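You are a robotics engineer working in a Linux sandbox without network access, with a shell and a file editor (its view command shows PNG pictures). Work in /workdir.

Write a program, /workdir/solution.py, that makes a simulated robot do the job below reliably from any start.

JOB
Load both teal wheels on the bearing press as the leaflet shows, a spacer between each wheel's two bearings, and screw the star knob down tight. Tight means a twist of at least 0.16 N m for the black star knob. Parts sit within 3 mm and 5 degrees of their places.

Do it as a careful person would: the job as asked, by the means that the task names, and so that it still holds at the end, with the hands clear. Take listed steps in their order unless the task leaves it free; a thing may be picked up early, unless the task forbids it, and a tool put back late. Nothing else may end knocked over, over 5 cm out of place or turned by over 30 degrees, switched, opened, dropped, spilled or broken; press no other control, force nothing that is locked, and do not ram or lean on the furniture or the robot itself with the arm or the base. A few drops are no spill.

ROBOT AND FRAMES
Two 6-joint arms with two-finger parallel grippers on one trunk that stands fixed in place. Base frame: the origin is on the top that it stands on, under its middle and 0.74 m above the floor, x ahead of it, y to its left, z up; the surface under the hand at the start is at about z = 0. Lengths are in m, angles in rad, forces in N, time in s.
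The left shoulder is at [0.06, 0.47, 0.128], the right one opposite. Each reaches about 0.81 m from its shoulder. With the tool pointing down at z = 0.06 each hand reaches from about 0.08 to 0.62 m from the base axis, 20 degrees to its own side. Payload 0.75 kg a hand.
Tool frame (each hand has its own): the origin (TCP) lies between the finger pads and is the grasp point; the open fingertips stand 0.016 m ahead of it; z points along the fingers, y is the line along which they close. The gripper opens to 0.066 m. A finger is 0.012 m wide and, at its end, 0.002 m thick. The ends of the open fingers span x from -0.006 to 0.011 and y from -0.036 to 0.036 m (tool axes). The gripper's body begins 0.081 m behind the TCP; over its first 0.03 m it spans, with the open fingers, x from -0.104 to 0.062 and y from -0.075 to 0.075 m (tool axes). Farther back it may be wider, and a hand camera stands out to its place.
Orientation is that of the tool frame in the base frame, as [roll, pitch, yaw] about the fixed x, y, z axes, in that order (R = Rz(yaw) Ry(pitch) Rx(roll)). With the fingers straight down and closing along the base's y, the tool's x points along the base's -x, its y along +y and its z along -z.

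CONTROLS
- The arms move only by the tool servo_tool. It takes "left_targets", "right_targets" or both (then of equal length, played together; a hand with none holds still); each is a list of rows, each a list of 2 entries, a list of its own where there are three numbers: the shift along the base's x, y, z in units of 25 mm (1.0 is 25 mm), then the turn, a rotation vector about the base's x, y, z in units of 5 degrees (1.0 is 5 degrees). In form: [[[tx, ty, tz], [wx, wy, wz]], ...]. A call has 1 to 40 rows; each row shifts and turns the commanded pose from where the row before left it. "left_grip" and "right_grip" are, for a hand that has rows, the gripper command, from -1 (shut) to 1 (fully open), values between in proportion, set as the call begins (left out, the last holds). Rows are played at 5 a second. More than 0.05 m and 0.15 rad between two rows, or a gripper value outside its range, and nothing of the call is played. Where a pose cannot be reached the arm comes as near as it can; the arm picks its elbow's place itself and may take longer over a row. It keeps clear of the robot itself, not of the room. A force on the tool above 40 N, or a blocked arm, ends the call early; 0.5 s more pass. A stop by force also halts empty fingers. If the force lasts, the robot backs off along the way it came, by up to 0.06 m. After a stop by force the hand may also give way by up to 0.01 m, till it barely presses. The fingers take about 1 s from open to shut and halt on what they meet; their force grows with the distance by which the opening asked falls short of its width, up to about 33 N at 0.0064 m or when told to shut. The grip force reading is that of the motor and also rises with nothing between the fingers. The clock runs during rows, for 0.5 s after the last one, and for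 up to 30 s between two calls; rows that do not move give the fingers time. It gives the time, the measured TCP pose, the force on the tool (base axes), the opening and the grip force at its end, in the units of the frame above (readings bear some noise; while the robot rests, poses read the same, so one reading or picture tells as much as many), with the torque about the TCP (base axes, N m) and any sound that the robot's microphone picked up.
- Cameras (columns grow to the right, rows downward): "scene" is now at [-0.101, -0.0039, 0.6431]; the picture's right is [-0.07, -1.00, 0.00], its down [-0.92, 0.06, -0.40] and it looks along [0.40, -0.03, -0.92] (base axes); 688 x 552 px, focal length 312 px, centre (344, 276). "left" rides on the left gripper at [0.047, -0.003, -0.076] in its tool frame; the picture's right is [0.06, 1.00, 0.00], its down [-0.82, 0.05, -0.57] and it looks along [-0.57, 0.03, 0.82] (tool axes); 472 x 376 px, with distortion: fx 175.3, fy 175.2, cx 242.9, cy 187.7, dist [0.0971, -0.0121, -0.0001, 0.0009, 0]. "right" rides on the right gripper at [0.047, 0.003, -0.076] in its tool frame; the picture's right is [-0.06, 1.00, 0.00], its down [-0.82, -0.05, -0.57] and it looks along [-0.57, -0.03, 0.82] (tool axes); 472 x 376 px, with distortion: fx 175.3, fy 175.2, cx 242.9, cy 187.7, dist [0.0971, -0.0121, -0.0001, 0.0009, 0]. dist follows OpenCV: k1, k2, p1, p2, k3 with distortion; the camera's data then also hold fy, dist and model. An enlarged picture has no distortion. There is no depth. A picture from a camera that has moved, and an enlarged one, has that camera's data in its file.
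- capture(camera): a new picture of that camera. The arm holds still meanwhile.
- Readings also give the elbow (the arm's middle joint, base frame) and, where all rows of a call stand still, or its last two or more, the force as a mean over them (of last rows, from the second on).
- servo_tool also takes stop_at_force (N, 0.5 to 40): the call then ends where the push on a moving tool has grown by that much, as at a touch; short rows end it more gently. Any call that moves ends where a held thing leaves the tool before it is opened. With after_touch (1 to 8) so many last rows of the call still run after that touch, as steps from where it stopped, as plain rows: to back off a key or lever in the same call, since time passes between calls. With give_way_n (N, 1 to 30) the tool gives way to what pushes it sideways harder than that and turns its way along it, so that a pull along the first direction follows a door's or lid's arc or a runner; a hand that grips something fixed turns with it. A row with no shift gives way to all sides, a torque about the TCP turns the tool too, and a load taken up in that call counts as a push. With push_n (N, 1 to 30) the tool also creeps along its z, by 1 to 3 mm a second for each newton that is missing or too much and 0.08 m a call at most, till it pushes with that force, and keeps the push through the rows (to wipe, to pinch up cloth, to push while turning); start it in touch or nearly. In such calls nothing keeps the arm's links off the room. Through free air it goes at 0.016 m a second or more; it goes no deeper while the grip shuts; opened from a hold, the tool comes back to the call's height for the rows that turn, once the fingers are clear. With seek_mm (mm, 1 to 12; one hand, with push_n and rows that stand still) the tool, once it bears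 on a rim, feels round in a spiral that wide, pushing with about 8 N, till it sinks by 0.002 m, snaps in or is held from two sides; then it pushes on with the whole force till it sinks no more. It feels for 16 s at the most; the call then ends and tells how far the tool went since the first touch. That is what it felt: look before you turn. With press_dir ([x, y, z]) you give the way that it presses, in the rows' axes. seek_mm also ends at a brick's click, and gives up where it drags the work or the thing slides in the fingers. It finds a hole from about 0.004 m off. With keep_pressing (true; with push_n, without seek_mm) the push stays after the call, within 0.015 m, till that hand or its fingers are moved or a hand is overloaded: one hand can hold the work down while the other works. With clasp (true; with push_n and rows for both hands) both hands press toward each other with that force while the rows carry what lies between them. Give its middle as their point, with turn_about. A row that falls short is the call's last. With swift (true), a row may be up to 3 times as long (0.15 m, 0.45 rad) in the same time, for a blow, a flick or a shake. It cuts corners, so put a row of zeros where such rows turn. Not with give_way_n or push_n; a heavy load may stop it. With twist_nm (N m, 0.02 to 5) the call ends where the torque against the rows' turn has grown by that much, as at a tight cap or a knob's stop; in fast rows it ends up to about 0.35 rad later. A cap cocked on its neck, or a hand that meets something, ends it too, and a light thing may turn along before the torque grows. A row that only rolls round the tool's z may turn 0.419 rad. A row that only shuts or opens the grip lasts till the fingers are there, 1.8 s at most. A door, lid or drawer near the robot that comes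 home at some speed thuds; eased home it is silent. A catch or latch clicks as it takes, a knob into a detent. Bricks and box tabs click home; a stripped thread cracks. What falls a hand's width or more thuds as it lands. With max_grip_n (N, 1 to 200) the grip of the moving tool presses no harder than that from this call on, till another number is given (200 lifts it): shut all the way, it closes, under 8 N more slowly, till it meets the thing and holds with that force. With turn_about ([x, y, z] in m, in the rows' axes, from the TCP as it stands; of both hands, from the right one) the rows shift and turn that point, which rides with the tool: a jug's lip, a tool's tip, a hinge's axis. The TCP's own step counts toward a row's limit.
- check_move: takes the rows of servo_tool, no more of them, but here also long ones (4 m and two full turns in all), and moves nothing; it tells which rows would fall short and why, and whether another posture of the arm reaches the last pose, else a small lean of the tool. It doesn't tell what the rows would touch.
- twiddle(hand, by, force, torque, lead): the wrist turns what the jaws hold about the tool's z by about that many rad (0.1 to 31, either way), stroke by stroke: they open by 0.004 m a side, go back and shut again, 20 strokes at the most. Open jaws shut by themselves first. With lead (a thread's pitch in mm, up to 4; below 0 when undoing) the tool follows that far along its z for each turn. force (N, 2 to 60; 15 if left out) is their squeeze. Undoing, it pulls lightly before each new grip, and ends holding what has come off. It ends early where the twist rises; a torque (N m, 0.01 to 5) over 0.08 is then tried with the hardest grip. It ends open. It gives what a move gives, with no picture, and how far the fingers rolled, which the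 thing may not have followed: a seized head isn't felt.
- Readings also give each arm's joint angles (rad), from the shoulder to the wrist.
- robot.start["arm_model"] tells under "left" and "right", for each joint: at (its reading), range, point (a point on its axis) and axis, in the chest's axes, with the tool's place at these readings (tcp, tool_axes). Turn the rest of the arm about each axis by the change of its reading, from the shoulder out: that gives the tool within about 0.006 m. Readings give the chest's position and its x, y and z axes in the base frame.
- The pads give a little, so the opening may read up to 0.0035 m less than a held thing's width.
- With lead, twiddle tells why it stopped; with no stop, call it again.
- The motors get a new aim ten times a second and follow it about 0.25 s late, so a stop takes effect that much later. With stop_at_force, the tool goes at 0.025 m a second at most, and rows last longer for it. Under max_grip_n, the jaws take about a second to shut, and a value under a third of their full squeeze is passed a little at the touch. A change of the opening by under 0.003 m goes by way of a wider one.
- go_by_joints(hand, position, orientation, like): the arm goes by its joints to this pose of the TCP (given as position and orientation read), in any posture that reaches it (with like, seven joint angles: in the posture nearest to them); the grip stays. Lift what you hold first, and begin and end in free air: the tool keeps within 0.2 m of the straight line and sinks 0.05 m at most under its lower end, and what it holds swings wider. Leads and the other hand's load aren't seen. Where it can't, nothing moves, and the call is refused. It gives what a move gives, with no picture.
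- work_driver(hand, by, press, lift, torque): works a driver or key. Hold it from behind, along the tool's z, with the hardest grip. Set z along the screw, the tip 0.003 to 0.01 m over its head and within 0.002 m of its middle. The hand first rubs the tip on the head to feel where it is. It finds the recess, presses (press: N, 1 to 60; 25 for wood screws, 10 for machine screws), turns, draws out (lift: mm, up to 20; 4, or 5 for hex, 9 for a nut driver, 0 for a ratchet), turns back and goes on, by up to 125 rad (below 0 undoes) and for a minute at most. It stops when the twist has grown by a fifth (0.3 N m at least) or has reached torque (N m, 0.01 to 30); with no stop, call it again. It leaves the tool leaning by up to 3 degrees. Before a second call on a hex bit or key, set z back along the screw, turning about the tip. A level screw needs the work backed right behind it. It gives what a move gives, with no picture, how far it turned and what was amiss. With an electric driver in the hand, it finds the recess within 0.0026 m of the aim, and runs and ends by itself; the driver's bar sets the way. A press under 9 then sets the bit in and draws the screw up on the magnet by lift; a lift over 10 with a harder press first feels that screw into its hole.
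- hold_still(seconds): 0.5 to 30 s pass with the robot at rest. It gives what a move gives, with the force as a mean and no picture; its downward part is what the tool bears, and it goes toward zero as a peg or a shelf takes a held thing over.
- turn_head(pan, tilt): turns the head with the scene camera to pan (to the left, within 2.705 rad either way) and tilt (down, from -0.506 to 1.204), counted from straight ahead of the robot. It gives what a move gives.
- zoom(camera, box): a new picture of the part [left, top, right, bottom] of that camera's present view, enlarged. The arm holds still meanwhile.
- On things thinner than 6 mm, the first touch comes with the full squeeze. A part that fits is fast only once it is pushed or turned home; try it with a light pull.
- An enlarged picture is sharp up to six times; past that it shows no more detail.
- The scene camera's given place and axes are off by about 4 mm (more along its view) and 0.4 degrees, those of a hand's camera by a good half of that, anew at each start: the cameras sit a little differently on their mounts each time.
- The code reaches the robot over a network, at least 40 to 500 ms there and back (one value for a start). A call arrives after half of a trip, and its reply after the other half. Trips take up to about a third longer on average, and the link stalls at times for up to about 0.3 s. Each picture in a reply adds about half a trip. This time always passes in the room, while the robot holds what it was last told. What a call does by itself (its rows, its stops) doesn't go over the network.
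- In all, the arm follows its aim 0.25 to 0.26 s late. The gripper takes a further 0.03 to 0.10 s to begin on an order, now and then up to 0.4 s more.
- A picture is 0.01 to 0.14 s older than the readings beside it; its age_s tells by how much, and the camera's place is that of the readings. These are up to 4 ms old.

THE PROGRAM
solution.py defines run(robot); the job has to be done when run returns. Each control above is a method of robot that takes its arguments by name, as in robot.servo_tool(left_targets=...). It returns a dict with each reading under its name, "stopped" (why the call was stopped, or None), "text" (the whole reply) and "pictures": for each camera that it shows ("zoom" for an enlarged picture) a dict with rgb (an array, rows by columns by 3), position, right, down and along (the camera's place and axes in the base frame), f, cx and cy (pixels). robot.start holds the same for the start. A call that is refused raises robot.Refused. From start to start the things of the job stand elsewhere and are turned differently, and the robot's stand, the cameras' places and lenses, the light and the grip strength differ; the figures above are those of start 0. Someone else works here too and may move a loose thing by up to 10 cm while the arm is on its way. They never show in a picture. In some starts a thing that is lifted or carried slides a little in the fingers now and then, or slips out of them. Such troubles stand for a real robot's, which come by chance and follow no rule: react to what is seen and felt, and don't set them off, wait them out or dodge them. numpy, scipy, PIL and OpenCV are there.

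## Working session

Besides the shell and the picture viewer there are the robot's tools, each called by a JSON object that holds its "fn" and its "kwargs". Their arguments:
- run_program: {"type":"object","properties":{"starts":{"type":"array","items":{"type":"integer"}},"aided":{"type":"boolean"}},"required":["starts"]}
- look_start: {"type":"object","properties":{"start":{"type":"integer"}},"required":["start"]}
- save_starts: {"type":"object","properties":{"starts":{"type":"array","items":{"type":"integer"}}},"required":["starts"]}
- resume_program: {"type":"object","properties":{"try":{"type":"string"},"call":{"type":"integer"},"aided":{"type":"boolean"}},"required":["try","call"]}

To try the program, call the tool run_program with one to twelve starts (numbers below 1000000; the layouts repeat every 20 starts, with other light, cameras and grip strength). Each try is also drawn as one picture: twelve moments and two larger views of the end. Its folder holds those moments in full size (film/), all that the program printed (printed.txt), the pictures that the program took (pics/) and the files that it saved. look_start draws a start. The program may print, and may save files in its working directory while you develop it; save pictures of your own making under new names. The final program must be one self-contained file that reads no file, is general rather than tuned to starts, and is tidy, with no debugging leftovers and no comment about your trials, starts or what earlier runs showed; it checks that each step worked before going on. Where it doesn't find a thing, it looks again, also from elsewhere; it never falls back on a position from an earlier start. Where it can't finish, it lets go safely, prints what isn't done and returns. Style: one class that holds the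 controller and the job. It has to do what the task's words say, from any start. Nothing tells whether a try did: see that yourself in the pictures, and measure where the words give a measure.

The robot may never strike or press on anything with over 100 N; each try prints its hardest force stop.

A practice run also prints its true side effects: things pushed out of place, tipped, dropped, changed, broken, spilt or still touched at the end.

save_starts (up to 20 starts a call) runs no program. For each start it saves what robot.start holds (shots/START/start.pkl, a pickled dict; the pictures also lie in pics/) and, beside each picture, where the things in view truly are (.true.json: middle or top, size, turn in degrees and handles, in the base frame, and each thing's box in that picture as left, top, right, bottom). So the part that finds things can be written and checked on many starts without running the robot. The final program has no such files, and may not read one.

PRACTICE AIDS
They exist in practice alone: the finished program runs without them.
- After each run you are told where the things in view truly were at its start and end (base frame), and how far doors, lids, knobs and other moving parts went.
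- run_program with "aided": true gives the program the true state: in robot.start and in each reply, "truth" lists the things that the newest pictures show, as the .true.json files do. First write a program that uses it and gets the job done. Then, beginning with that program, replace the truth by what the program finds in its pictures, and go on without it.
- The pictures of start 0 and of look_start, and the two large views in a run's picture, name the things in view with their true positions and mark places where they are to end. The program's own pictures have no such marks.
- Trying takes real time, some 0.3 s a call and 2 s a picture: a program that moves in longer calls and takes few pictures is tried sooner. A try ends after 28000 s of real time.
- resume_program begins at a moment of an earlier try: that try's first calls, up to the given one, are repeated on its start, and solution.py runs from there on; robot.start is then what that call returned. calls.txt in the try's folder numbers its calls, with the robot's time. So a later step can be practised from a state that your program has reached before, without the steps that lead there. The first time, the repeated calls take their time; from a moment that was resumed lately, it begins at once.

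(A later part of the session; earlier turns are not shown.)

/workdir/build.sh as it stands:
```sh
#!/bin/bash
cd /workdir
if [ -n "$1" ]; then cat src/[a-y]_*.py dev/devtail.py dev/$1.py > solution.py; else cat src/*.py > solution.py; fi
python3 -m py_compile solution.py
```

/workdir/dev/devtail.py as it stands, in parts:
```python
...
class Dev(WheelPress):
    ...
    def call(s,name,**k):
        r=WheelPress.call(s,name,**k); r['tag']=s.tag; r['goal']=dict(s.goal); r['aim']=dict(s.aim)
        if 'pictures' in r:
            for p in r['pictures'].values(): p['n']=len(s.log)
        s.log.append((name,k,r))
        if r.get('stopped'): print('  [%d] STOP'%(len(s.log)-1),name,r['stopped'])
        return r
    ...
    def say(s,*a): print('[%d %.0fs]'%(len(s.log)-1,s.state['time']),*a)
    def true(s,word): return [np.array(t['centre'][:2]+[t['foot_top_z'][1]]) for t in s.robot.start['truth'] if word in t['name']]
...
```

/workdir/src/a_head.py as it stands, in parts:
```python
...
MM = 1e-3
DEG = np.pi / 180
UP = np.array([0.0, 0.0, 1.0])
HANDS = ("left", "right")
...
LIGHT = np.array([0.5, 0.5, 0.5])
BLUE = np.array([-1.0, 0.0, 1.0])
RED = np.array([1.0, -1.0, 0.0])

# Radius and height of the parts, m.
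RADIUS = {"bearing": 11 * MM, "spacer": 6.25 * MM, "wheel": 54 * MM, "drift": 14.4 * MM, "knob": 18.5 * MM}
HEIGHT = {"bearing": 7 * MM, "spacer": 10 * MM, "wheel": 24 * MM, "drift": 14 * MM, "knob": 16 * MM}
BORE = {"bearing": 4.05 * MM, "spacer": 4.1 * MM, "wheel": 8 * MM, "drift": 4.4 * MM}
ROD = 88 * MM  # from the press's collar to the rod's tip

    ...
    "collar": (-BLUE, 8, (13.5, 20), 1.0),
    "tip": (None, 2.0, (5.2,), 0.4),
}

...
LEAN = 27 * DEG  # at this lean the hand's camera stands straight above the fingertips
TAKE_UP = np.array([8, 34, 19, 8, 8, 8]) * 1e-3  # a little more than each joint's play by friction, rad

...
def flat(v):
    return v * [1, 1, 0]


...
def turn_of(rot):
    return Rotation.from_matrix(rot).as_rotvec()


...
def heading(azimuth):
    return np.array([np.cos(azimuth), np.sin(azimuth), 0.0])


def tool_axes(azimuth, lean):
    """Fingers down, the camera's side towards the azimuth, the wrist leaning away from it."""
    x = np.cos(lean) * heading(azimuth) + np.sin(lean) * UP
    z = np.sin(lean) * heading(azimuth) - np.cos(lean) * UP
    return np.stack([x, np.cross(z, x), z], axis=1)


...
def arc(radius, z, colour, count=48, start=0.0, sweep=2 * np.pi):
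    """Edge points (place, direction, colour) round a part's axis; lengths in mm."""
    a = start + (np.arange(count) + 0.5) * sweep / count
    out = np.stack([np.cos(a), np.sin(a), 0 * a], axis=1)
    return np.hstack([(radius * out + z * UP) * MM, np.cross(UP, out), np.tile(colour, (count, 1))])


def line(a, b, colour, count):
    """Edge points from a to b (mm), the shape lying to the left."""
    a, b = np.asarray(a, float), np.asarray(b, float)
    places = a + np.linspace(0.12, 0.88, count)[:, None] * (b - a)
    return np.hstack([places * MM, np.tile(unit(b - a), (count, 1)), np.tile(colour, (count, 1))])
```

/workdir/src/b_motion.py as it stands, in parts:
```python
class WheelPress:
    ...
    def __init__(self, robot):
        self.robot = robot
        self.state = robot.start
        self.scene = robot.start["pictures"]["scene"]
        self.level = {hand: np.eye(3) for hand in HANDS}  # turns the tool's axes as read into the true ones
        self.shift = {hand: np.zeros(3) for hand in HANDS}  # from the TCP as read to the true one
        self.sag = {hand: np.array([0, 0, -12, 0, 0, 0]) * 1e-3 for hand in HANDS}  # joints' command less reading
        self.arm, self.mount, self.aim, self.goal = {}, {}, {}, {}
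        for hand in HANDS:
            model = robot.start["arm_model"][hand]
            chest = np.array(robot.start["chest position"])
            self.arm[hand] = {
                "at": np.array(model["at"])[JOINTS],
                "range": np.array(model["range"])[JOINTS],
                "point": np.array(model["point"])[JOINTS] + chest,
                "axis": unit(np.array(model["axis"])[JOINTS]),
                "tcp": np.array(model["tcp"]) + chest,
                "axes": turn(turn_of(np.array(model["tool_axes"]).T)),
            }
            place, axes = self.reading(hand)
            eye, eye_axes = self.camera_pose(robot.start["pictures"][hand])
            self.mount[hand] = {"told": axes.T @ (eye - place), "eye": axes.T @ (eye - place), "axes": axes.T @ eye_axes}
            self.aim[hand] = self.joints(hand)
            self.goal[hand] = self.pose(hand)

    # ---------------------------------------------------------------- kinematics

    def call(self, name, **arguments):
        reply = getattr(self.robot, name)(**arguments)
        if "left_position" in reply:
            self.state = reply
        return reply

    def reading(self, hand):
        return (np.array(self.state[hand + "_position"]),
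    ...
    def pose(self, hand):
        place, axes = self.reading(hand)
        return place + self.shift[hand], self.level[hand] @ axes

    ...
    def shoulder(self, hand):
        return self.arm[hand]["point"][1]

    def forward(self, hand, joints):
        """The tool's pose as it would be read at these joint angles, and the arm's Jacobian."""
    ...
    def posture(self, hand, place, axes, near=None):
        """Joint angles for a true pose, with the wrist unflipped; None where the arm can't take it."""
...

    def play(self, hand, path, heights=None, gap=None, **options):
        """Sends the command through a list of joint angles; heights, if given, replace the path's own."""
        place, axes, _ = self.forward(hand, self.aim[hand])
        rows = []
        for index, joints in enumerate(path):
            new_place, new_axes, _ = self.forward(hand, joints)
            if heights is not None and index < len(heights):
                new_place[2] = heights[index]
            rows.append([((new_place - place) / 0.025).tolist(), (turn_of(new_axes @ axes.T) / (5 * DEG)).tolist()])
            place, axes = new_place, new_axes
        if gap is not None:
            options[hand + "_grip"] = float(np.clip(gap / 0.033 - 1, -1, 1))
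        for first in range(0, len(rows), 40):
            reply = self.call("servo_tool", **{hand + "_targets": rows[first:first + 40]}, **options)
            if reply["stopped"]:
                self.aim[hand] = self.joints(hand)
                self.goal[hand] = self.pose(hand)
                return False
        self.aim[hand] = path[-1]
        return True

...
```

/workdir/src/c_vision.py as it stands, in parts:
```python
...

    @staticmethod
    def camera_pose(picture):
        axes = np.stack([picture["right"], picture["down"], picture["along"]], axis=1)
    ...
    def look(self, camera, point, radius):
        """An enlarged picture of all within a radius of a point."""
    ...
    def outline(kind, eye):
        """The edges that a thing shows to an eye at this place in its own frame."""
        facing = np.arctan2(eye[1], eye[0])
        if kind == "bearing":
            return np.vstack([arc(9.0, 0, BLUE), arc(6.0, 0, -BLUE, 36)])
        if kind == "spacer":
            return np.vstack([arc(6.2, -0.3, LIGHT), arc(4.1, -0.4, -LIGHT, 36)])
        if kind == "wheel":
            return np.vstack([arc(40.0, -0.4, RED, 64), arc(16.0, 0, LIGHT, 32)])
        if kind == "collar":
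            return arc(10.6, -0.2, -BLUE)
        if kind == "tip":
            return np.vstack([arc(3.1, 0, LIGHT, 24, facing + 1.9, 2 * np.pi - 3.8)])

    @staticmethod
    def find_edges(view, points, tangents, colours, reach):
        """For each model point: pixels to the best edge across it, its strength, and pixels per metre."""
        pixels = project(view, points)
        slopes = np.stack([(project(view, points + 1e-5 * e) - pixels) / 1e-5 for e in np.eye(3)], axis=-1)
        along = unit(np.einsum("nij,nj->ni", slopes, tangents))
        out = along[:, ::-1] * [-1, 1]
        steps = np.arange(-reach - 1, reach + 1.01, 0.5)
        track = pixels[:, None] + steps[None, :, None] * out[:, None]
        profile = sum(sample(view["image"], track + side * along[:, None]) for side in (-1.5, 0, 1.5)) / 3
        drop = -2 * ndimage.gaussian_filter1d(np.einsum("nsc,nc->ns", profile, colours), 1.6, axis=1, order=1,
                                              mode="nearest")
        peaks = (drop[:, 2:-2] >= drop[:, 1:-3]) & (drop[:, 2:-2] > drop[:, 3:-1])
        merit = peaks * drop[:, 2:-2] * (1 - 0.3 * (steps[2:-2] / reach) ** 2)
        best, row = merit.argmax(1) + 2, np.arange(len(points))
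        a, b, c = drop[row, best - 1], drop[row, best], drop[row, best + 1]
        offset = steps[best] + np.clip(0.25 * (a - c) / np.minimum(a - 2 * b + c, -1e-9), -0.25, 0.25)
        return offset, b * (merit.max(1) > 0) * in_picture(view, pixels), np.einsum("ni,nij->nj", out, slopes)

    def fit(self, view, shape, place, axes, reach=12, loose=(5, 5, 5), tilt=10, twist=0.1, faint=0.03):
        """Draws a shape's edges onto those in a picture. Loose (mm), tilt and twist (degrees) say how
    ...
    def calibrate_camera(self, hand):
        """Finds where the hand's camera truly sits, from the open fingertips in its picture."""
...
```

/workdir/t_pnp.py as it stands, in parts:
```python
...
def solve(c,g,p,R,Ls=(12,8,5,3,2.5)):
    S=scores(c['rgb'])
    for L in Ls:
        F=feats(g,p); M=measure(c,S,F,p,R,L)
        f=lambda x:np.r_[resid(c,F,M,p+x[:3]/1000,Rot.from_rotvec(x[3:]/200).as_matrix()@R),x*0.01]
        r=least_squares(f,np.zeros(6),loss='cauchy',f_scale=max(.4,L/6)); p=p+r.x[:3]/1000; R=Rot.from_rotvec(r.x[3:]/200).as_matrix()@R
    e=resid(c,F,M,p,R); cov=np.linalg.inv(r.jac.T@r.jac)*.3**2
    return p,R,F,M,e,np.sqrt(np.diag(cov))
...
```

View /workdir/m.png

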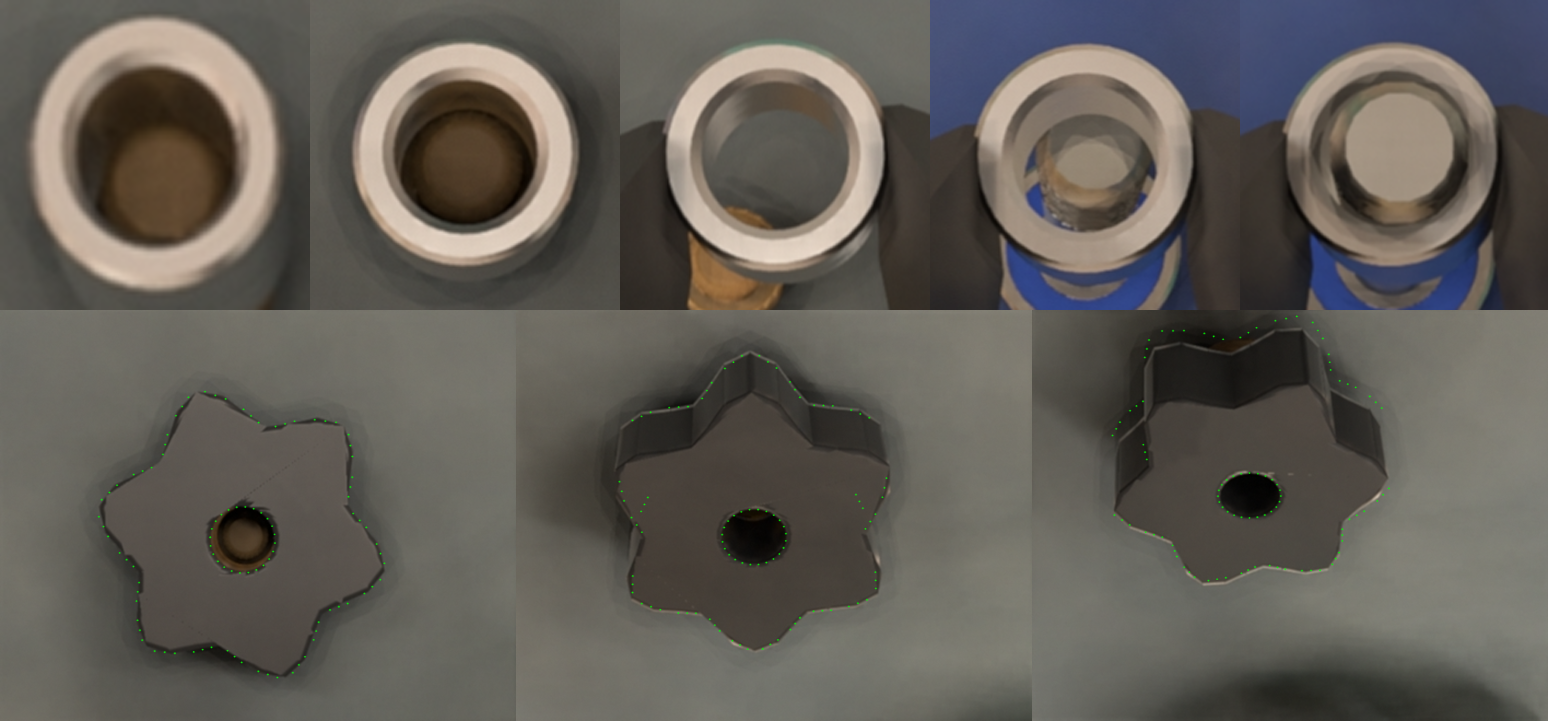

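```bash
cd /workdir; python3 - <<'EOF'
s=open('src/b_motion.py').read()
s=s.replace('''        self.sag = {hand: np.array([0, 0, -12, 0, 0, 0]) * 1e-3 for hand in HANDS}  # joints' command less reading
        self.arm, self.mount, self.aim, self.goal = {}, {}, {}, {}
''','''        self.aim = {}  # the joint angles at which the present command lets each arm come to rest
        self.arm, self.mount = {}, {}
''').replace('''            self.goal[hand] = self.pose(hand)

    # ---------------------------------------------------------------- kin''','''
    # ---------------------------------------------------------------- kin''')
s=s[:s.index("    def play(")]+'''    def aimed_pose(self, hand):
        place, axes, _ = self.forward(hand, self.aim[hand])
        return place + self.shift[hand], self.level[hand] @ axes

    def play(self, hand, path, heights=(), gap=None, **options):
        """Leads the arm through a list of joint angles; heights replace those of the path's first poses.
        Returns whether it ran to the end."""
        place, axes, _ = self.forward(hand, self.aim[hand])
        rows = []
        for index, joints in enumerate(path):
            new_place, new_axes, _ = self.forward(hand, joints)
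            if index < len(heights):
                new_place[2] = heights[index]
            rows.append([((new_place - place) / 0.025).tolist(), (turn_of(new_axes @ axes.T) / (5 * DEG)).tolist()])
            place, axes = new_place, new_axes
        if gap is not None:
            options[hand + "_grip"] = float(np.clip(gap / 0.033 - 1, -1, 1))
        for first in range(0, len(rows), 40):
            if self.call("servo_tool", **{hand + "_targets": rows[first:first + 40]}, **options)["stopped"]:
                self.aim[hand] = self.joints(hand)
                return False
        self.aim[hand] = path[-1]
        return True

    def sweep(self, hand, start, end):
        """An eased path between two postures, and heights that change evenly along it."""
        poses = [self.forward(hand, joints) for joints in np.linspace(start, end, 9)]
        rows = 8 * max(max(np.linalg.norm(b[0] - a[0]) / 0.035, np.linalg.norm(turn_of(b[1] @ a[1].T)) / 0.12)
                       for a, b in zip(poses, poses[1:]))
        pace = np.r_[0.5, np.ones(int(rows + 0.5)), 0.5]
        share = np.cumsum(pace) / pace.sum()
        return [start + s * (end - start) for s in share], poses[0][0][2] + share * (poses[-1][0][2] - poses[0][0][2])

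    def reach_for(self, hand, place, axes):
        here, here_axes = self.aimed_pose(hand)
        nearby = np.linalg.norm(place - here) < 0.12 and np.linalg.norm(turn_of(axes @ here_axes.T)) < 0.3
        joints = self.posture(hand, place, axes, self.aim[hand] if nearby else None)
        if joints is None:
            raise RuntimeError("a pose is out of the arm's reach")
        return joints

    def move(self, hand, place, axes=None, within=None, gap=None):
        """Goes to a pose through free air, and again till the TCP reads within a distance of it sideways.
        Every joint ends the move turning as in a descent, so that friction always acts alike."""
        axes = self.aimed_pose(hand)[1] if axes is None else axes
        joints = self.reach_for(hand, place, axes)
        descent = np.linalg.solve(self.forward(hand, joints)[2], [0, 0, -1, 0, 0, 0])
        back = TAKE_UP * np.where(descent > -0.2, 1, -1)
        for _ in range(4):
            far = np.abs(joints - self.aim[hand]).max() > 0.15
            path, heights = self.sweep(hand, self.aim[hand], joints - back)
            if within:
                path += [joints - share * back for share in (1, 0.5, 0.15, 0, 0)]
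            if not self.play(hand, path, heights, gap, **({} if far or not within else {})):
                raise RuntimeError("the arm was stopped on its way")
            if not within:
                return
            miss = self.pose(hand)[0] - place
            self.aim[hand] = joints + (self.joints(hand) - joints) * (1 if far or np.linalg.norm(miss) > 3 * MM else 0.6)
            if np.linalg.norm(flat(miss)) < within and abs(miss[2]) < within + 1.5 * MM:
                return

    def glide(self, hand, way, speed, touch=None, gap=None):
        """A straight move; with touch, it ends where the force grows by that much. Returns whether it ran through."""
        place, axes = self.aimed_pose(hand)
        count = int(np.linalg.norm(way) / (0.2 * speed)) + 1
        path = [self.aim[hand]]
        for index in range(1, count + 1):
            path.append(self.posture(hand, place + way * index / count, axes, path[-1]))
            if path[-1] is None:
                raise RuntimeError("a pose is out of the arm's reach")
        return self.play(hand, path[1:] + path[-1:], gap=gap, **({"stop_at_force": touch} if touch else {}))

    def grip(self, hand, gap):
        self.play(hand, [self.aim[hand]] * 5, gap=gap)

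'''
s=s.replace(", **({} if far or not within else {}))",")")
open('src/b_motion.py','w').write(s)

s=open('src/a_head.py').read()
s=s.replace("np.array([8, 34, 19, 8, 8, 8])","np.array([6.5, 32, 15, 5, 5, 5])").replace("ROD = 88 * MM","ROD = 86.5 * MM").replace('"knob": 18.5 * MM','"knob": 20 * MM')
s=s.replace("RED = np.array([1.0, -1.0, 0.0])\n","RED = np.array([1.0, -1.0, 0.0])\nANY = np.zeros(3)  # a change of colour either way\n")
s=s.replace('''    "tip": (None, 2.0, (5.2,), 0.4),\n''','''    "peg": (-BLUE, 4, (14,), 1.0),\n''')
open('src/a_head.py','w').write(s)

s=open('src/c_vision.py').read()
a=s.index("        facing = np.arctan2(eye[1], eye[0])"); b=s.index("    @staticmethod\n    def find_edges")
s=s[:a]+'''        if kind == "bearing":
            return np.vstack([arc(9.0, 0, BLUE), arc(6.0, 0, -BLUE, 36)])
        if kind == "spacer":
            return np.vstack([arc(6.15, -0.15, LIGHT), arc(4.45, -0.25, -LIGHT, 32)])
        if kind == "wheel":
            return np.vstack([arc(40.0, -0.4, RED, 64), arc(16.0, 0, LIGHT, 32)])
        if kind == "collar":
            return arc(10.5, -0.2, -BLUE)
        if kind == "drift":
            top, hole, colour, depth = arc(14.4, -0.2, RED, 60), arc(5.1, 0, ANY, 24), RED, 13.6 * MM
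        else:
            a = np.arange(37) * np.pi / 18
            star = (17 + 3 * np.cos(6 * a))[:, None] * np.stack([np.cos(a), np.sin(a), 0 * a], axis=1)
            top = np.vstack([line(p, q, -LIGHT, 2) for p, q in zip(star, star[1:])])
            hole, colour, depth = arc(4.2, 0, -LIGHT, 24), -LIGHT, 12 * MM
        # Where a side shows, the outline runs along its foot, and its top edge lies within the shape.
        side = ((eye - top[:, :3]) * np.cross(top[:, 3:6], UP)).sum(1) > 0
        foot, brow = top[side], top[side]
        foot[:, 2] -= depth
        brow[:, 6:] = ANY
        seen = foot[:, :3] + (eye - foot[:, :3]) * depth / (eye[2] + depth)
        rim = top[:, :2].astype(np.float32) * 1000
        clear = np.array([cv2.pointPolygonTest(rim, tuple(p[:2] * 1000), True) for p in seen])
        return np.vstack([top[~side], foot[clear < 0], brow[clear < -1], hole])

'''+s[b:]
s=s.replace("top, hole, colour, depth = arc(14.4, -0.2, RED, 60), arc(5.1, 0, ANY, 24), RED, 13.6 * MM","top, hole, depth = arc(14.4, -0.2, RED, 60), arc(5.1, 0, ANY, 24), 13.6 * MM").replace("hole, colour, depth = arc(4.2, 0, -LIGHT, 24), -LIGHT, 12 * MM","hole, depth = arc(4.2, 0, -LIGHT, 24), 12 * MM")
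s=s.replace('''        drop = -2 * ndimage.gaussian_filter1d(np.einsum("nsc,nc->ns", profile, colours), 1.6, axis=1, order=1,
                                              mode="nearest")
''','''        change = -2 * ndimage.gaussian_filter1d(profile, 1.6, axis=1, order=1, mode="nearest")
        drop = np.where(colours.any(1)[:, None], np.einsum("nsc,nc->ns", change, colours), np.linalg.norm(change, axis=2))
''')
open('src/c_vision.py','w').write(s)
EOF
cat > dev/x4.py <<'EOF'
def experiment(g):
    for h,s in(('left',1),('right',-1)): g.move(h,np.array([.33,.44*s,.24]),tool_axes(0.6*s,LEAN))
    g.tag='wide'; g.call('capture',camera='scene')
    g.tag='tiles'
    for x in(.15,.38):
        for y in(-.33,0,.33): g.look('scene',np.array([x,y,.02]),.16)
    for w in('drift','knob'):
        g.tag=w
        for p in g.true(w): g.look('scene',p,.04)
    tip=g.true('bearing press')[0]; g.tag='press'; g.look('scene',tip-UP*.045,.05)
    for h,s in(('left',1),('right',-1)):
        out=tip-g.shoulder(h); az=np.arctan2(out[1],out[0])+0.5*s; R=tool_axes(az,LEAN)
        g.move(h,tip+UP*.05-heading(az)*.05,R,within=.004); g.tag='cal'; g.say(g.calibrate_camera(h),g.fits[-1]['out'][2],(g.mount[h]['eye']-g.mount[h]['told'])*1000)
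        g.tag='rod'; v=g.look(h,tip-UP*.03,.035); g.fit(v,'collar',tip-UP*ROD,np.eye(3))
        g.move(h,tip+UP*.05+heading(az)*.05,R,within=.004)
        v=g.look(h,tip-UP*.03,.035); g.fit(v,'collar',tip-UP*ROD,np.eye(3))
        g.move(h,np.array([.33,.44*s,.24]),tool_axes(0.6*s,LEAN))
EOF
sed -i "s/r\['goal'\]=dict(s.goal); //" dev/devtail.py; ./build.sh x4
```

```text
(no output)
```

{"fn": "run_program", "kwargs": {"starts": [101,102,103,104,105,106,107,108,109,110], "aided": true}}

```text
start 101: the program ran to its end; ended at 38 s after 25 calls; force stops 0; side effects: none; picture: runs/015_start101/film.png
truly, at the start (base frame, m): bearing press middle [0.237, -0.008, 0.071], turned -79.0 degrees; blue sealed bearing middle [0.206, 0.11, 0.026], turned -90.0 degrees; bearing spacer middle [0.206, 0.23, 0.027], turned -90.0 degrees; teal stunt wheel middle [0.331, 0.19, 0.042], turned -90.0 degrees; blue sealed bearing middle [0.206, 0.17, 0.026], turned -90.0 degrees; red press drift middle [0.135, 0.233, 0.007], turned 144.0 degrees; blue sealed bearing middle [0.206, -0.15, 0.026], turned -90.0 degrees; bearing spacer middle [0.206, -0.27, 0.027], turned -90.0 degrees; teal stunt wheel middle [0.331, -0.23, 0.042], turned -90.0 degrees; blue sealed bearing middle [0.206, -0.21, 0.026], turned -90.0 degrees; red press drift middle [0.13, -0.175, 0.007], turned -73.0 degrees; black star knob middle [0.281, -0.34, 0.026], turned -90.0 degrees; wheel press kit board middle [0.311, -0.02, 0.018], turned -90.0 degrees; wheel press leaflet middle [0.588, -0.046, 0.133], turned -90.0 degrees
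truly, at the end (base frame, m): bearing press middle [0.237, -0.008, 0.071], turned -79.0 degrees; blue sealed bearing middle [0.206, 0.11, 0.026], turned -90.0 degrees; bearing spacer middle [0.206, 0.23, 0.027], turned -90.0 degrees; teal stunt wheel middle [0.331, 0.19, 0.042], turned -90.0 degrees; blue sealed bearing middle [0.206, 0.17, 0.026], turned -90.0 degrees; red press drift middle [0.135, 0.233, 0.007], turned 144.0 degrees; blue sealed bearing middle [0.206, -0.15, 0.026], turned -90.0 degrees; bearing spacer middle [0.206, -0.27, 0.027], turned -90.0 degrees; teal stunt wheel middle [0.331, -0.23, 0.042], turned -90.0 degrees; blue sealed bearing middle [0.206, -0.21, 0.026], turned -90.0 degrees; red press drift middle [0.13, -0.175, 0.007], turned -73.0 degrees; black star knob middle [0.281, -0.34, 0.026], turned -90.0 degrees; lube dropper middle [0.326, 0.51, 0.039], turned 90.0 degrees; threadlock dropper middle [0.326, -0.56, 0.039], turned 90.0 degrees; teal stunt peg middle [0.416, 0.51, 0.025], turned 90.0 degrees; paste pot middle [0.226, 0.515, 0.021], turned -100.0 degrees
[15 18s] True 1.0 [-0.54  0.73  2.06]
[21 31s] True 1.0 [ 1.41 -2.25 -1.71]

start 102: the program ran to its end; ended at 45 s after 26 calls; force stops 0; side effects: none; picture: runs/015_start102/film.png
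truly, at the start (base frame, m): bearing press middle [0.317, 0.037, 0.071], turned -131.0 degrees; blue sealed bearing middle [0.256, 0.16, 0.026], turned -90.0 degrees; bearing spacer middle [0.256, 0.28, 0.027], turned -90.0 degrees; teal stunt wheel middle [0.381, 0.24, 0.042], turned -90.0 degrees; blue sealed bearing middle [0.256, 0.22, 0.026], turned -90.0 degrees; red press drift middle [0.16, 0.267, 0.007], turned 42.0 degrees; blue sealed bearing middle [0.256, -0.1, 0.026], turned -90.0 degrees; bearing spacer middle [0.256, -0.22, 0.027], turned -90.0 degrees; teal stunt wheel middle [0.381, -0.18, 0.042], turned -90.0 degrees; blue sealed bearing middle [0.256, -0.16, 0.026], turned -90.0 degrees; red press drift middle [0.277, -0.362, 0.019], turned -135.0 degrees; black star knob middle [0.331, -0.29, 0.026], turned -90.0 degrees; wheel press kit board middle [0.361, 0.03, 0.018], turned -90.0 degrees; wheel press leaflet middle [0.635, 0.09, 0.133], turned -90.0 degrees; grease pot middle [0.276, -0.505, 0.023], turned -100.0 degrees; threadlock dropper middle [0.376, -0.51, 0.039], turned 90.0 degrees
truly, at the end (base frame, m): bearing press middle [0.317, 0.037, 0.071], turned -131.0 degrees; blue sealed bearing middle [0.256, 0.16, 0.026], turned -90.0 degrees; bearing spacer middle [0.256, 0.28, 0.027], turned -90.0 degrees; teal stunt wheel middle [0.381, 0.24, 0.042], turned -90.0 degrees; blue sealed bearing middle [0.256, 0.22, 0.026], turned -90.0 degrees; red press drift middle [0.16, 0.267, 0.007], turned 42.0 degrees; blue sealed bearing middle [0.256, -0.1, 0.026], turned -90.0 degrees; bearing spacer middle [0.256, -0.22, 0.027], turned -90.0 degrees; teal stunt wheel middle [0.381, -0.18, 0.042], turned -90.0 degrees; blue sealed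 bearing middle [0.256, -0.16, 0.026], turned -90.0 degrees; red press drift middle [0.277, -0.362, 0.019], turned -135.0 degrees; black star knob middle [0.331, -0.29, 0.026], turned -90.0 degrees; threadlock dropper middle [0.376, -0.51, 0.039], turned 90.0 degrees; lube dropper middle [0.376, 0.56, 0.039], turned 90.0 degrees; grease pot middle [0.276, -0.505, 0.023], turned -100.0 degrees; paste pot middle [0.276, 0.565, 0.021], turned -100.0 degrees
[15 20s] True 1.0 [ 2.02  1.21 -0.16]
[21 34s] True 1.0 [ 1.13 -1.75 -1.73]

start 103: the program ran to its end; ended at 46 s after 26 calls; force stops 0; side effects: none; picture: runs/015_start103/film.png
truly, at the start (base frame, m): bearing press middle [0.251, -0.02, 0.071], turned -90.0 degrees; blue sealed bearing middle [0.206, 0.11, 0.026], turned -90.0 degrees; bearing spacer middle [0.206, 0.23, 0.027], turned -90.0 degrees; teal stunt wheel middle [0.331, 0.19, 0.042], turned -90.0 degrees; blue sealed bearing middle [0.206, 0.17, 0.026], turned -90.0 degrees; red press drift middle [0.135, 0.233, 0.007], turned -53.0 degrees; blue sealed bearing middle [0.206, -0.15, 0.026], turned -90.0 degrees; bearing spacer middle [0.206, -0.27, 0.027], turned -90.0 degrees; teal stunt wheel middle [0.331, -0.23, 0.042], turned -90.0 degrees; blue sealed bearing middle [0.206, -0.21, 0.026], turned -90.0 degrees; red press drift middle [0.139, -0.305, 0.013], turned 144.0 degrees; black star knob middle [0.281, -0.34, 0.026], turned -90.0 degrees; wheel press kit board middle [0.311, -0.02, 0.018], turned -90.0 degrees; wheel press leaflet middle [0.576, -0.02, 0.133], turned -90.0 degrees
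truly, at the end (base frame, m): bearing press middle [0.251, -0.02, 0.071], turned -90.0 degrees; blue sealed bearing middle [0.206, 0.11, 0.026], turned -90.0 degrees; bearing spacer middle [0.206, 0.23, 0.027], turned -90.0 degrees; teal stunt wheel middle [0.331, 0.19, 0.042], turned -90.0 degrees; blue sealed bearing middle [0.206, 0.17, 0.026], turned -90.0 degrees; red press drift middle [0.135, 0.233, 0.007], turned -53.0 degrees; blue sealed bearing middle [0.206, -0.15, 0.026], turned -90.0 degrees; bearing spacer middle [0.206, -0.27, 0.027], turned -90.0 degrees; teal stunt wheel middle [0.331, -0.23, 0.042], turned -90.0 degrees; blue sealed bearing middle [0.206, -0.21, 0.026], turned -90.0 degrees; red press drift middle [0.139, -0.305, 0.013], turned 144.0 degrees; black star knob middle [0.281, -0.34, 0.026], turned -90.0 degrees; lube dropper middle [0.326, 0.51, 0.039], turned 90.0 degrees; threadlock dropper middle [0.326, -0.56, 0.039], turned 90.0 degrees; teal stunt peg middle [0.416, 0.51, 0.025], turned 90.0 degrees; paste pot middle [0.226, 0.515, 0.021], turned -100.0 degrees
[15 21s] True 0.9285714285714286 [-1.41  1.68  1.65]
[22 37s] True 1.0 [-2.85  0.22 -3.73]

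start 104: the program ran to its end; ended at 46 s after 26 calls; force stops 0; side effects: none; picture: runs/015_start104/film.png
truly, at the start (base frame, m): bearing press middle [0.251, -0.02, 0.071], turned -90.0 degrees; blue sealed bearing middle [0.206, 0.11, 0.026], turned -90.0 degrees; bearing spacer middle [0.206, 0.23, 0.027], turned -90.0 degrees; teal stunt wheel middle [0.331, 0.19, 0.042], turned -90.0 degrees; blue sealed bearing middle [0.206, 0.17, 0.026], turned -90.0 degrees; red press drift middle [0.343, 0.3, 0.019], turned -92.0 degrees; blue sealed bearing middle [0.206, -0.15, 0.026], turned -90.0 degrees; bearing spacer middle [0.206, -0.27, 0.027], turned -90.0 degrees; teal stunt wheel middle [0.331, -0.23, 0.042], turned -90.0 degrees; blue sealed bearing middle [0.206, -0.21, 0.026], turned -90.0 degrees; red press drift middle [0.122, -0.329, 0.007], turned 157.0 degrees; black star knob middle [0.297, -0.348, 0.023], turned -151.0 degrees; wheel press kit board middle [0.311, -0.02, 0.018], turned -90.0 degrees; wheel press leaflet middle [0.576, -0.02, 0.133], turned -90.0 degrees
truly, at the end (base frame, m): bearing press middle [0.251, -0.02, 0.071], turned -90.0 degrees; blue sealed bearing middle [0.206, 0.11, 0.026], turned -90.0 degrees; bearing spacer middle [0.206, 0.23, 0.027], turned -90.0 degrees; teal stunt wheel middle [0.331, 0.19, 0.042], turned -90.0 degrees; blue sealed bearing middle [0.206, 0.17, 0.026], turned -90.0 degrees; red press drift middle [0.343, 0.3, 0.019], turned -92.0 degrees; blue sealed bearing middle [0.206, -0.15, 0.026], turned -90.0 degrees; bearing spacer middle [0.206, -0.27, 0.027], turned -90.0 degrees; teal stunt wheel middle [0.331, -0.23, 0.042], turned -90.0 degrees; blue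 sealed bearing middle [0.206, -0.21, 0.026], turned -90.0 degrees; red press drift middle [0.122, -0.329, 0.007], turned 157.0 degrees; black star knob middle [0.297, -0.348, 0.023], turned -151.0 degrees; lube dropper middle [0.326, 0.51, 0.039], turned 90.0 degrees; threadlock dropper middle [0.326, -0.56, 0.039], turned 90.0 degrees; teal stunt peg middle [0.416, 0.51, 0.025], turned 90.0 degrees; paste pot middle [0.226, 0.515, 0.021], turned -100.0 degrees
] True 0.9642857142857143 [-1.08 -2.44  0.3 ]
[22 37s] True 0.9761904761904762 [ 0.07 -3.16  0.13]

start 105: the program ran to its end; ended at 45 s after 26 calls; force stops 0; side effects: none; picture: runs/015_start105/film.png
truly, at the start (base frame, m): bearing press middle [0.251, -0.02, 0.071], turned -90.0 degrees; blue sealed bearing middle [0.206, 0.11, 0.026], turned -90.0 degrees; bearing spacer middle [0.206, 0.23, 0.027], turned -90.0 degrees; teal stunt wheel middle [0.331, 0.19, 0.042], turned -90.0 degrees; blue sealed bearing middle [0.206, 0.17, 0.026], turned -90.0 degrees; red press drift middle [0.108, -0.001, 0.007], turned 120.0 degrees; blue sealed bearing middle [0.206, -0.15, 0.026], turned -90.0 degrees; bearing spacer middle [0.206, -0.27, 0.027], turned -90.0 degrees; teal stunt wheel middle [0.331, -0.23, 0.042], turned -90.0 degrees; blue sealed bearing middle [0.206, -0.21, 0.026], turned -90.0 degrees; red press drift middle [0.198, -0.413, 0.019], turned -21.0 degrees; black star knob middle [0.281, -0.34, 0.026], turned -90.0 degrees; wheel press kit board middle [0.311, -0.02, 0.018], turned -90.0 degrees; wheel press leaflet middle [0.576, -0.02, 0.133], turned -90.0 degrees
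truly, at the end (base frame, m): bearing press middle [0.251, -0.02, 0.071], turned -90.0 degrees; blue sealed bearing middle [0.206, 0.11, 0.026], turned -90.0 degrees; bearing spacer middle [0.206, 0.23, 0.027], turned -90.0 degrees; teal stunt wheel middle [0.331, 0.19, 0.042], turned -90.0 degrees; blue sealed bearing middle [0.206, 0.17, 0.026], turned -90.0 degrees; red press drift middle [0.108, -0.001, 0.007], turned 120.0 degrees; blue sealed bearing middle [0.206, -0.15, 0.026], turned -90.0 degrees; bearing spacer middle [0.206, -0.27, 0.027], turned -90.0 degrees; teal stunt wheel middle [0.331, -0.23, 0.042], turned -90.0 degrees; blue sealed bearing middle [0.206, -0.21, 0.026], turned -90.0 degrees; red press drift middle [0.198, -0.413, 0.019], turned -21.0 degrees; black star knob middle [0.281, -0.34, 0.026], turned -90.0 degrees; lube dropper middle [0.326, 0.51, 0.039], turned 90.0 degrees; threadlock dropper middle [0.326, -0.56, 0.039], turned 90.0 degrees; teal stunt peg middle [0.416, 0.51, 0.025], turned 90.0 degrees; paste pot middle [0.226, 0.515, 0.021], turned -100.0 degrees
[16 23s] True 1.0 [-0.82 -0.91 -3.19]
[22 37s] True 0.9761904761904762 [-3.07 -0.04 -0.2 ]

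start 106: the program ran to its end; ended at 39 s after 25 calls; force stops 0; side effects: none; picture: runs/015_start106/film.png
truly, at the start (base frame, m): bearing press middle [0.237, -0.016, 0.071], turned -91.0 degrees; blue sealed bearing middle [0.195, 0.115, 0.026], turned -91.0 degrees; bearing spacer middle [0.197, 0.235, 0.027], turned -91.0 degrees; teal stunt wheel middle [0.321, 0.192, 0.042], turned -91.0 degrees; blue sealed bearing middle [0.196, 0.175, 0.026], turned -91.0 degrees; red press drift middle [0.282, 0.359, 0.019], turned -142.0 degrees; blue sealed bearing middle [0.19, -0.145, 0.026], turned -91.0 degrees; bearing spacer middle [0.187, -0.265, 0.027], turned -91.0 degrees; teal stunt wheel middle [0.313, -0.228, 0.042], turned -91.0 degrees; blue sealed bearing middle [0.189, -0.205, 0.026], turned -91.0 degrees; red press drift middle [0.131, 0.0, 0.015], turned -69.0 degrees; black star knob middle [0.261, -0.337, 0.026], turned -91.0 degrees; wheel press kit board middle [0.297, -0.017, 0.018], turned -91.0 degrees; wheel press leaflet middle [0.579, -0.021, 0.133], turned -89.0 degrees
truly, at the end (base frame, m): bearing press middle [0.237, -0.016, 0.071], turned -91.0 degrees; blue sealed bearing middle [0.195, 0.115, 0.026], turned -91.0 degrees; bearing spacer middle [0.197, 0.235, 0.027], turned -91.0 degrees; teal stunt wheel middle [0.321, 0.192, 0.042], turned -91.0 degrees; blue sealed bearing middle [0.196, 0.175, 0.026], turned -91.0 degrees; red press drift middle [0.282, 0.359, 0.019], turned -142.0 degrees; blue sealed bearing middle [0.19, -0.145, 0.026], turned -91.0 degrees; bearing spacer middle [0.187, -0.265, 0.027], turned -91.0 degrees; teal stunt wheel middle [0.313, -0.228, 0.042], turned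 -91.0 degrees; blue sealed bearing middle [0.189, -0.205, 0.026], turned -91.0 degrees; red press drift middle [0.131, 0.0, 0.015], turned -69.0 degrees; black star knob middle [0.261, -0.337, 0.026], turned -91.0 degrees; lube dropper middle [0.326, 0.51, 0.039], turned 90.0 degrees; teal stunt peg middle [0.416, 0.51, 0.025], turned 90.0 degrees; threadlock dropper middle [0.326, -0.56, 0.039], turned 90.0 degrees; paste pot middle [0.226, 0.515, 0.021], turned -100.0 degrees
[15 18s] True 1.0 [-1.75 -0.56 -0.35]
[21 31s] True 0.9880952380952381 [-2.01 -2.   -2.28]

start 107: the program ran to its end; ended at 46 s after 26 calls; force stops 0; side effects: none; picture: runs/015_start107/film.png
truly, at the start (base frame, m): bearing press middle [0.297, -0.013, 0.071], turned -27.0 degrees; blue sealed bearing middle [0.244, 0.101, 0.026], turned -91.0 degrees; bearing spacer middle [0.246, 0.221, 0.027], turned -91.0 degrees; teal stunt wheel middle [0.37, 0.18, 0.042], turned -91.0 degrees; blue sealed bearing middle [0.245, 0.161, 0.026], turned -91.0 degrees; red press drift middle [0.198, 0.147, 0.019], turned 108.0 degrees; blue sealed bearing middle [0.242, -0.159, 0.026], turned -91.0 degrees; bearing spacer middle [0.241, -0.279, 0.027], turned -91.0 degrees; teal stunt wheel middle [0.366, -0.24, 0.042], turned -91.0 degrees; blue sealed bearing middle [0.241, -0.219, 0.026], turned -91.0 degrees; red press drift middle [0.334, -0.418, 0.019], turned -79.0 degrees; black star knob middle [0.315, -0.35, 0.026], turned -91.0 degrees; wheel press kit board middle [0.348, -0.03, 0.018], turned -91.0 degrees; wheel press leaflet middle [0.625, -0.011, 0.133], turned -90.0 degrees; grease pot middle [0.276, -0.555, 0.023], turned -100.0 degrees
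truly, at the end (base frame, m): bearing press middle [0.297, -0.013, 0.071], turned -27.0 degrees; blue sealed bearing middle [0.244, 0.101, 0.026], turned -91.0 degrees; bearing spacer middle [0.246, 0.221, 0.027], turned -91.0 degrees; teal stunt wheel middle [0.37, 0.18, 0.042], turned -91.0 degrees; blue sealed bearing middle [0.245, 0.161, 0.026], turned -91.0 degrees; red press drift middle [0.198, 0.147, 0.019], turned 108.0 degrees; blue sealed bearing middle [0.242, -0.159, 0.026], turned -91.0 degrees; bearing spacer middle [0.241, -0.279, 0.027], turned -91.0 degrees; teal stunt wheel middle [0.366, -0.24, 0.042], turned -91.0 degrees; blue sealed bearing middle [0.241, -0.219, 0.026], turned -91.0 degrees; red press drift middle [0.334, -0.418, 0.019], turned -79.0 degrees; black star knob middle [0.315, -0.35, 0.026], turned -91.0 degrees; lube dropper middle [0.376, 0.51, 0.039], turned 90.0 degrees; paste pot middle [0.276, 0.515, 0.021], turned -100.0 degrees; threadlock dropper middle [0.376, -0.56, 0.039], turned 90.0 degrees; grease pot middle [0.276, -0.555, 0.023], turned -100.0 degrees
[16 24s] True 1.0 [ 0.26  0.57 -3.16]
[22 37s] True 1.0 [ 0.24  1.33 -5.66]

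start 108: the program ran to its end; ended at 38 s after 25 calls; force stops 0; side effects: none; picture: runs/015_start108/film.png
truly, at the start (base frame, m): bearing press middle [0.246, 0.012, 0.071], turned -91.0 degrees; blue sealed bearing middle [0.202, 0.143, 0.026], turned -91.0 degrees; bearing spacer middle [0.203, 0.263, 0.027], turned -91.0 degrees; teal stunt wheel middle [0.328, 0.222, 0.042], turned -91.0 degrees; blue sealed bearing middle [0.203, 0.203, 0.026], turned -91.0 degrees; red press drift middle [0.222, 0.368, 0.019], turned 151.0 degrees; blue sealed bearing middle [0.2, -0.117, 0.026], turned -91.0 degrees; bearing spacer middle [0.199, -0.237, 0.027], turned -91.0 degrees; teal stunt wheel middle [0.324, -0.198, 0.042], turned -91.0 degrees; blue sealed bearing middle [0.199, -0.177, 0.026], turned -91.0 degrees; red press drift middle [0.183, -0.347, 0.019], turned -153.0 degrees; black star knob middle [0.273, -0.308, 0.026], turned -91.0 degrees; wheel press kit board middle [0.306, 0.012, 0.018], turned -91.0 degrees; wheel press leaflet middle [0.576, 0.03, 0.133], turned -90.0 degrees; shim carton middle [0.616, -0.36, 0.02], turned -93.0 degrees
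truly, at the end (base frame, m): bearing press middle [0.246, 0.012, 0.071], turned -91.0 degrees; blue sealed bearing middle [0.202, 0.143, 0.026], turned -91.0 degrees; bearing spacer middle [0.203, 0.263, 0.027], turned -91.0 degrees; teal stunt wheel middle [0.328, 0.222, 0.042], turned -91.0 degrees; blue sealed bearing middle [0.203, 0.203, 0.026], turned -91.0 degrees; red press drift middle [0.222, 0.368, 0.019], turned 151.0 degrees; blue sealed bearing middle [0.2, -0.117, 0.026], turned -91.0 degrees; bearing spacer middle [0.199, -0.237, 0.027], turned -91.0 degrees; teal stunt wheel middle [0.324, -0.198, 0.042], turned -91.0 degrees; blue sealed bearing middle [0.199, -0.177, 0.026], turned -91.0 degrees; red press drift middle [0.183, -0.347, 0.019], turned -153.0 degrees; black star knob middle [0.273, -0.308, 0.026], turned -91.0 degrees; threadlock dropper middle [0.326, -0.51, 0.039], turned 90.0 degrees; purple stunt peg middle [0.416, -0.51, 0.025], turned 90.0 degrees; grease pot middle [0.226, -0.505, 0.023], turned -100.0 degrees; lube dropper middle [0.326, 0.56, 0.039], turned 90.0 degrees
[15 18s] True 1.0 [-2.62 -0.69 -0.79]
[21 30s] True 0.9880952380952381 [-0.85 -2.95 -3.51]

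start 109: the program ran to its end; ended at 38 s after 25 calls; force stops 0; side effects: none; picture: runs/015_start109/film.png
truly, at the start (base frame, m): bearing press middle [0.276, 0.004, 0.071], turned 112.0 degrees; blue sealed bearing middle [0.244, 0.129, 0.026], turned -89.0 degrees; bearing spacer middle [0.242, 0.249, 0.027], turned -89.0 degrees; teal stunt wheel middle [0.367, 0.211, 0.042], turned -89.0 degrees; blue sealed bearing middle [0.243, 0.189, 0.026], turned -89.0 degrees; red press drift middle [0.405, 0.087, 0.019], turned -179.0 degrees; blue sealed bearing middle [0.249, -0.131, 0.026], turned -89.0 degrees; bearing spacer middle [0.251, -0.251, 0.027], turned -89.0 degrees; teal stunt wheel middle [0.375, -0.209, 0.042], turned -89.0 degrees; blue sealed bearing middle [0.25, -0.191, 0.026], turned -89.0 degrees; red press drift middle [0.189, -0.244, 0.015], turned -87.0 degrees; black star knob middle [0.327, -0.32, 0.026], turned -89.0 degrees; wheel press kit board middle [0.351, 0.001, 0.018], turned -89.0 degrees; wheel press leaflet middle [0.626, 0.03, 0.133], turned -90.0 degrees; grease pot middle [0.276, -0.505, 0.023], turned -100.0 degrees; threadlock dropper middle [0.376, -0.51, 0.039], turned 90.0 degrees
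truly, at the end (base frame, m): bearing press middle [0.276, 0.004, 0.071], turned 112.0 degrees; blue sealed bearing middle [0.244, 0.129, 0.026], turned -89.0 degrees; bearing spacer middle [0.242, 0.249, 0.027], turned -89.0 degrees; teal stunt wheel middle [0.367, 0.211, 0.042], turned -89.0 degrees; blue sealed bearing middle [0.243, 0.189, 0.026], turned -89.0 degrees; red press drift middle [0.405, 0.087, 0.019], turned -179.0 degrees; blue sealed bearing middle [0.249, -0.131, 0.026], turned -89.0 degrees; bearing spacer middle [0.251, -0.251, 0.027], turned -89.0 degrees; teal stunt wheel middle [0.375, -0.209, 0.042], turned -89.0 degrees; blue sealed bearing middle [0.25, -0.191, 0.026], turned -89.0 degrees; red press drift middle [0.189, -0.244, 0.015], turned -87.0 degrees; black star knob middle [0.327, -0.32, 0.026], turned -89.0 degrees; threadlock dropper middle [0.376, -0.51, 0.039], turned 90.0 degrees; grease pot middle [0.276, -0.505, 0.023], turned -100.0 degrees; lube dropper middle [0.376, 0.56, 0.039], turned 90.0 degrees; paste pot middle [0.276, 0.565, 0.021], turned -100.0 degrees
[15 18s] True 0.9523809523809523 [-0.8   1.43 -2.71]
[21 31s] True 1.0 [-1.05 -0.05 -0.91]

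start 110: the program ran to its end; ended at 44 s after 26 calls; force stops 0; side effects: none; picture: runs/015_start110/film.png
truly, at the start (base frame, m): bearing press middle [0.301, 0.03, 0.071], turned -90.0 degrees; blue sealed bearing middle [0.256, 0.16, 0.026], turned -90.0 degrees; bearing spacer middle [0.256, 0.28, 0.027], turned -90.0 degrees; teal stunt wheel middle [0.381, 0.24, 0.042], turned -90.0 degrees; blue sealed bearing middle [0.256, 0.22, 0.026], turned -90.0 degrees; red press drift middle [0.165, 0.247, 0.007], turned -23.0 degrees; blue sealed bearing middle [0.256, -0.1, 0.026], turned -90.0 degrees; bearing spacer middle [0.256, -0.22, 0.027], turned -90.0 degrees; teal stunt wheel middle [0.381, -0.18, 0.042], turned -90.0 degrees; blue sealed bearing middle [0.256, -0.16, 0.026], turned -90.0 degrees; red press drift middle [0.16, -0.054, 0.007], turned -71.0 degrees; black star knob middle [0.331, -0.29, 0.026], turned -90.0 degrees; wheel press kit board middle [0.361, 0.03, 0.018], turned -90.0 degrees; wheel press leaflet middle [0.632, 0.018, 0.133], turned -89.0 degrees
truly, at the end (base frame, m): bearing press middle [0.301, 0.03, 0.071], turned -90.0 degrees; blue sealed bearing middle [0.256, 0.16, 0.026], turned -90.0 degrees; bearing spacer middle [0.256, 0.28, 0.027], turned -90.0 degrees; teal stunt wheel middle [0.381, 0.24, 0.042], turned -90.0 degrees; blue sealed bearing middle [0.256, 0.22, 0.026], turned -90.0 degrees; red press drift middle [0.165, 0.247, 0.007], turned -23.0 degrees; blue sealed bearing middle [0.256, -0.1, 0.026], turned -90.0 degrees; bearing spacer middle [0.256, -0.22, 0.027], turned -90.0 degrees; teal stunt wheel middle [0.381, -0.18, 0.042], turned -90.0 degrees; blue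 sealed bearing middle [0.256, -0.16, 0.026], turned -90.0 degrees; red press drift middle [0.16, -0.054, 0.007], turned -71.0 degrees; black star knob middle [0.331, -0.29, 0.026], turned -90.0 degrees; lube dropper middle [0.376, 0.56, 0.039], turned 90.0 degrees; threadlock dropper middle [0.376, -0.51, 0.039], turned 90.0 degrees; grease pot middle [0.276, -0.505, 0.023], turned -100.0 degrees; paste pot middle [0.276, 0.565, 0.021], turned -100.0 degrees
[15 20s] True 0.9880952380952381 [-2.36 -1.04 -0.3 ]
[21 34s] True 1.0 [-2.19  0.38  1.08]
```

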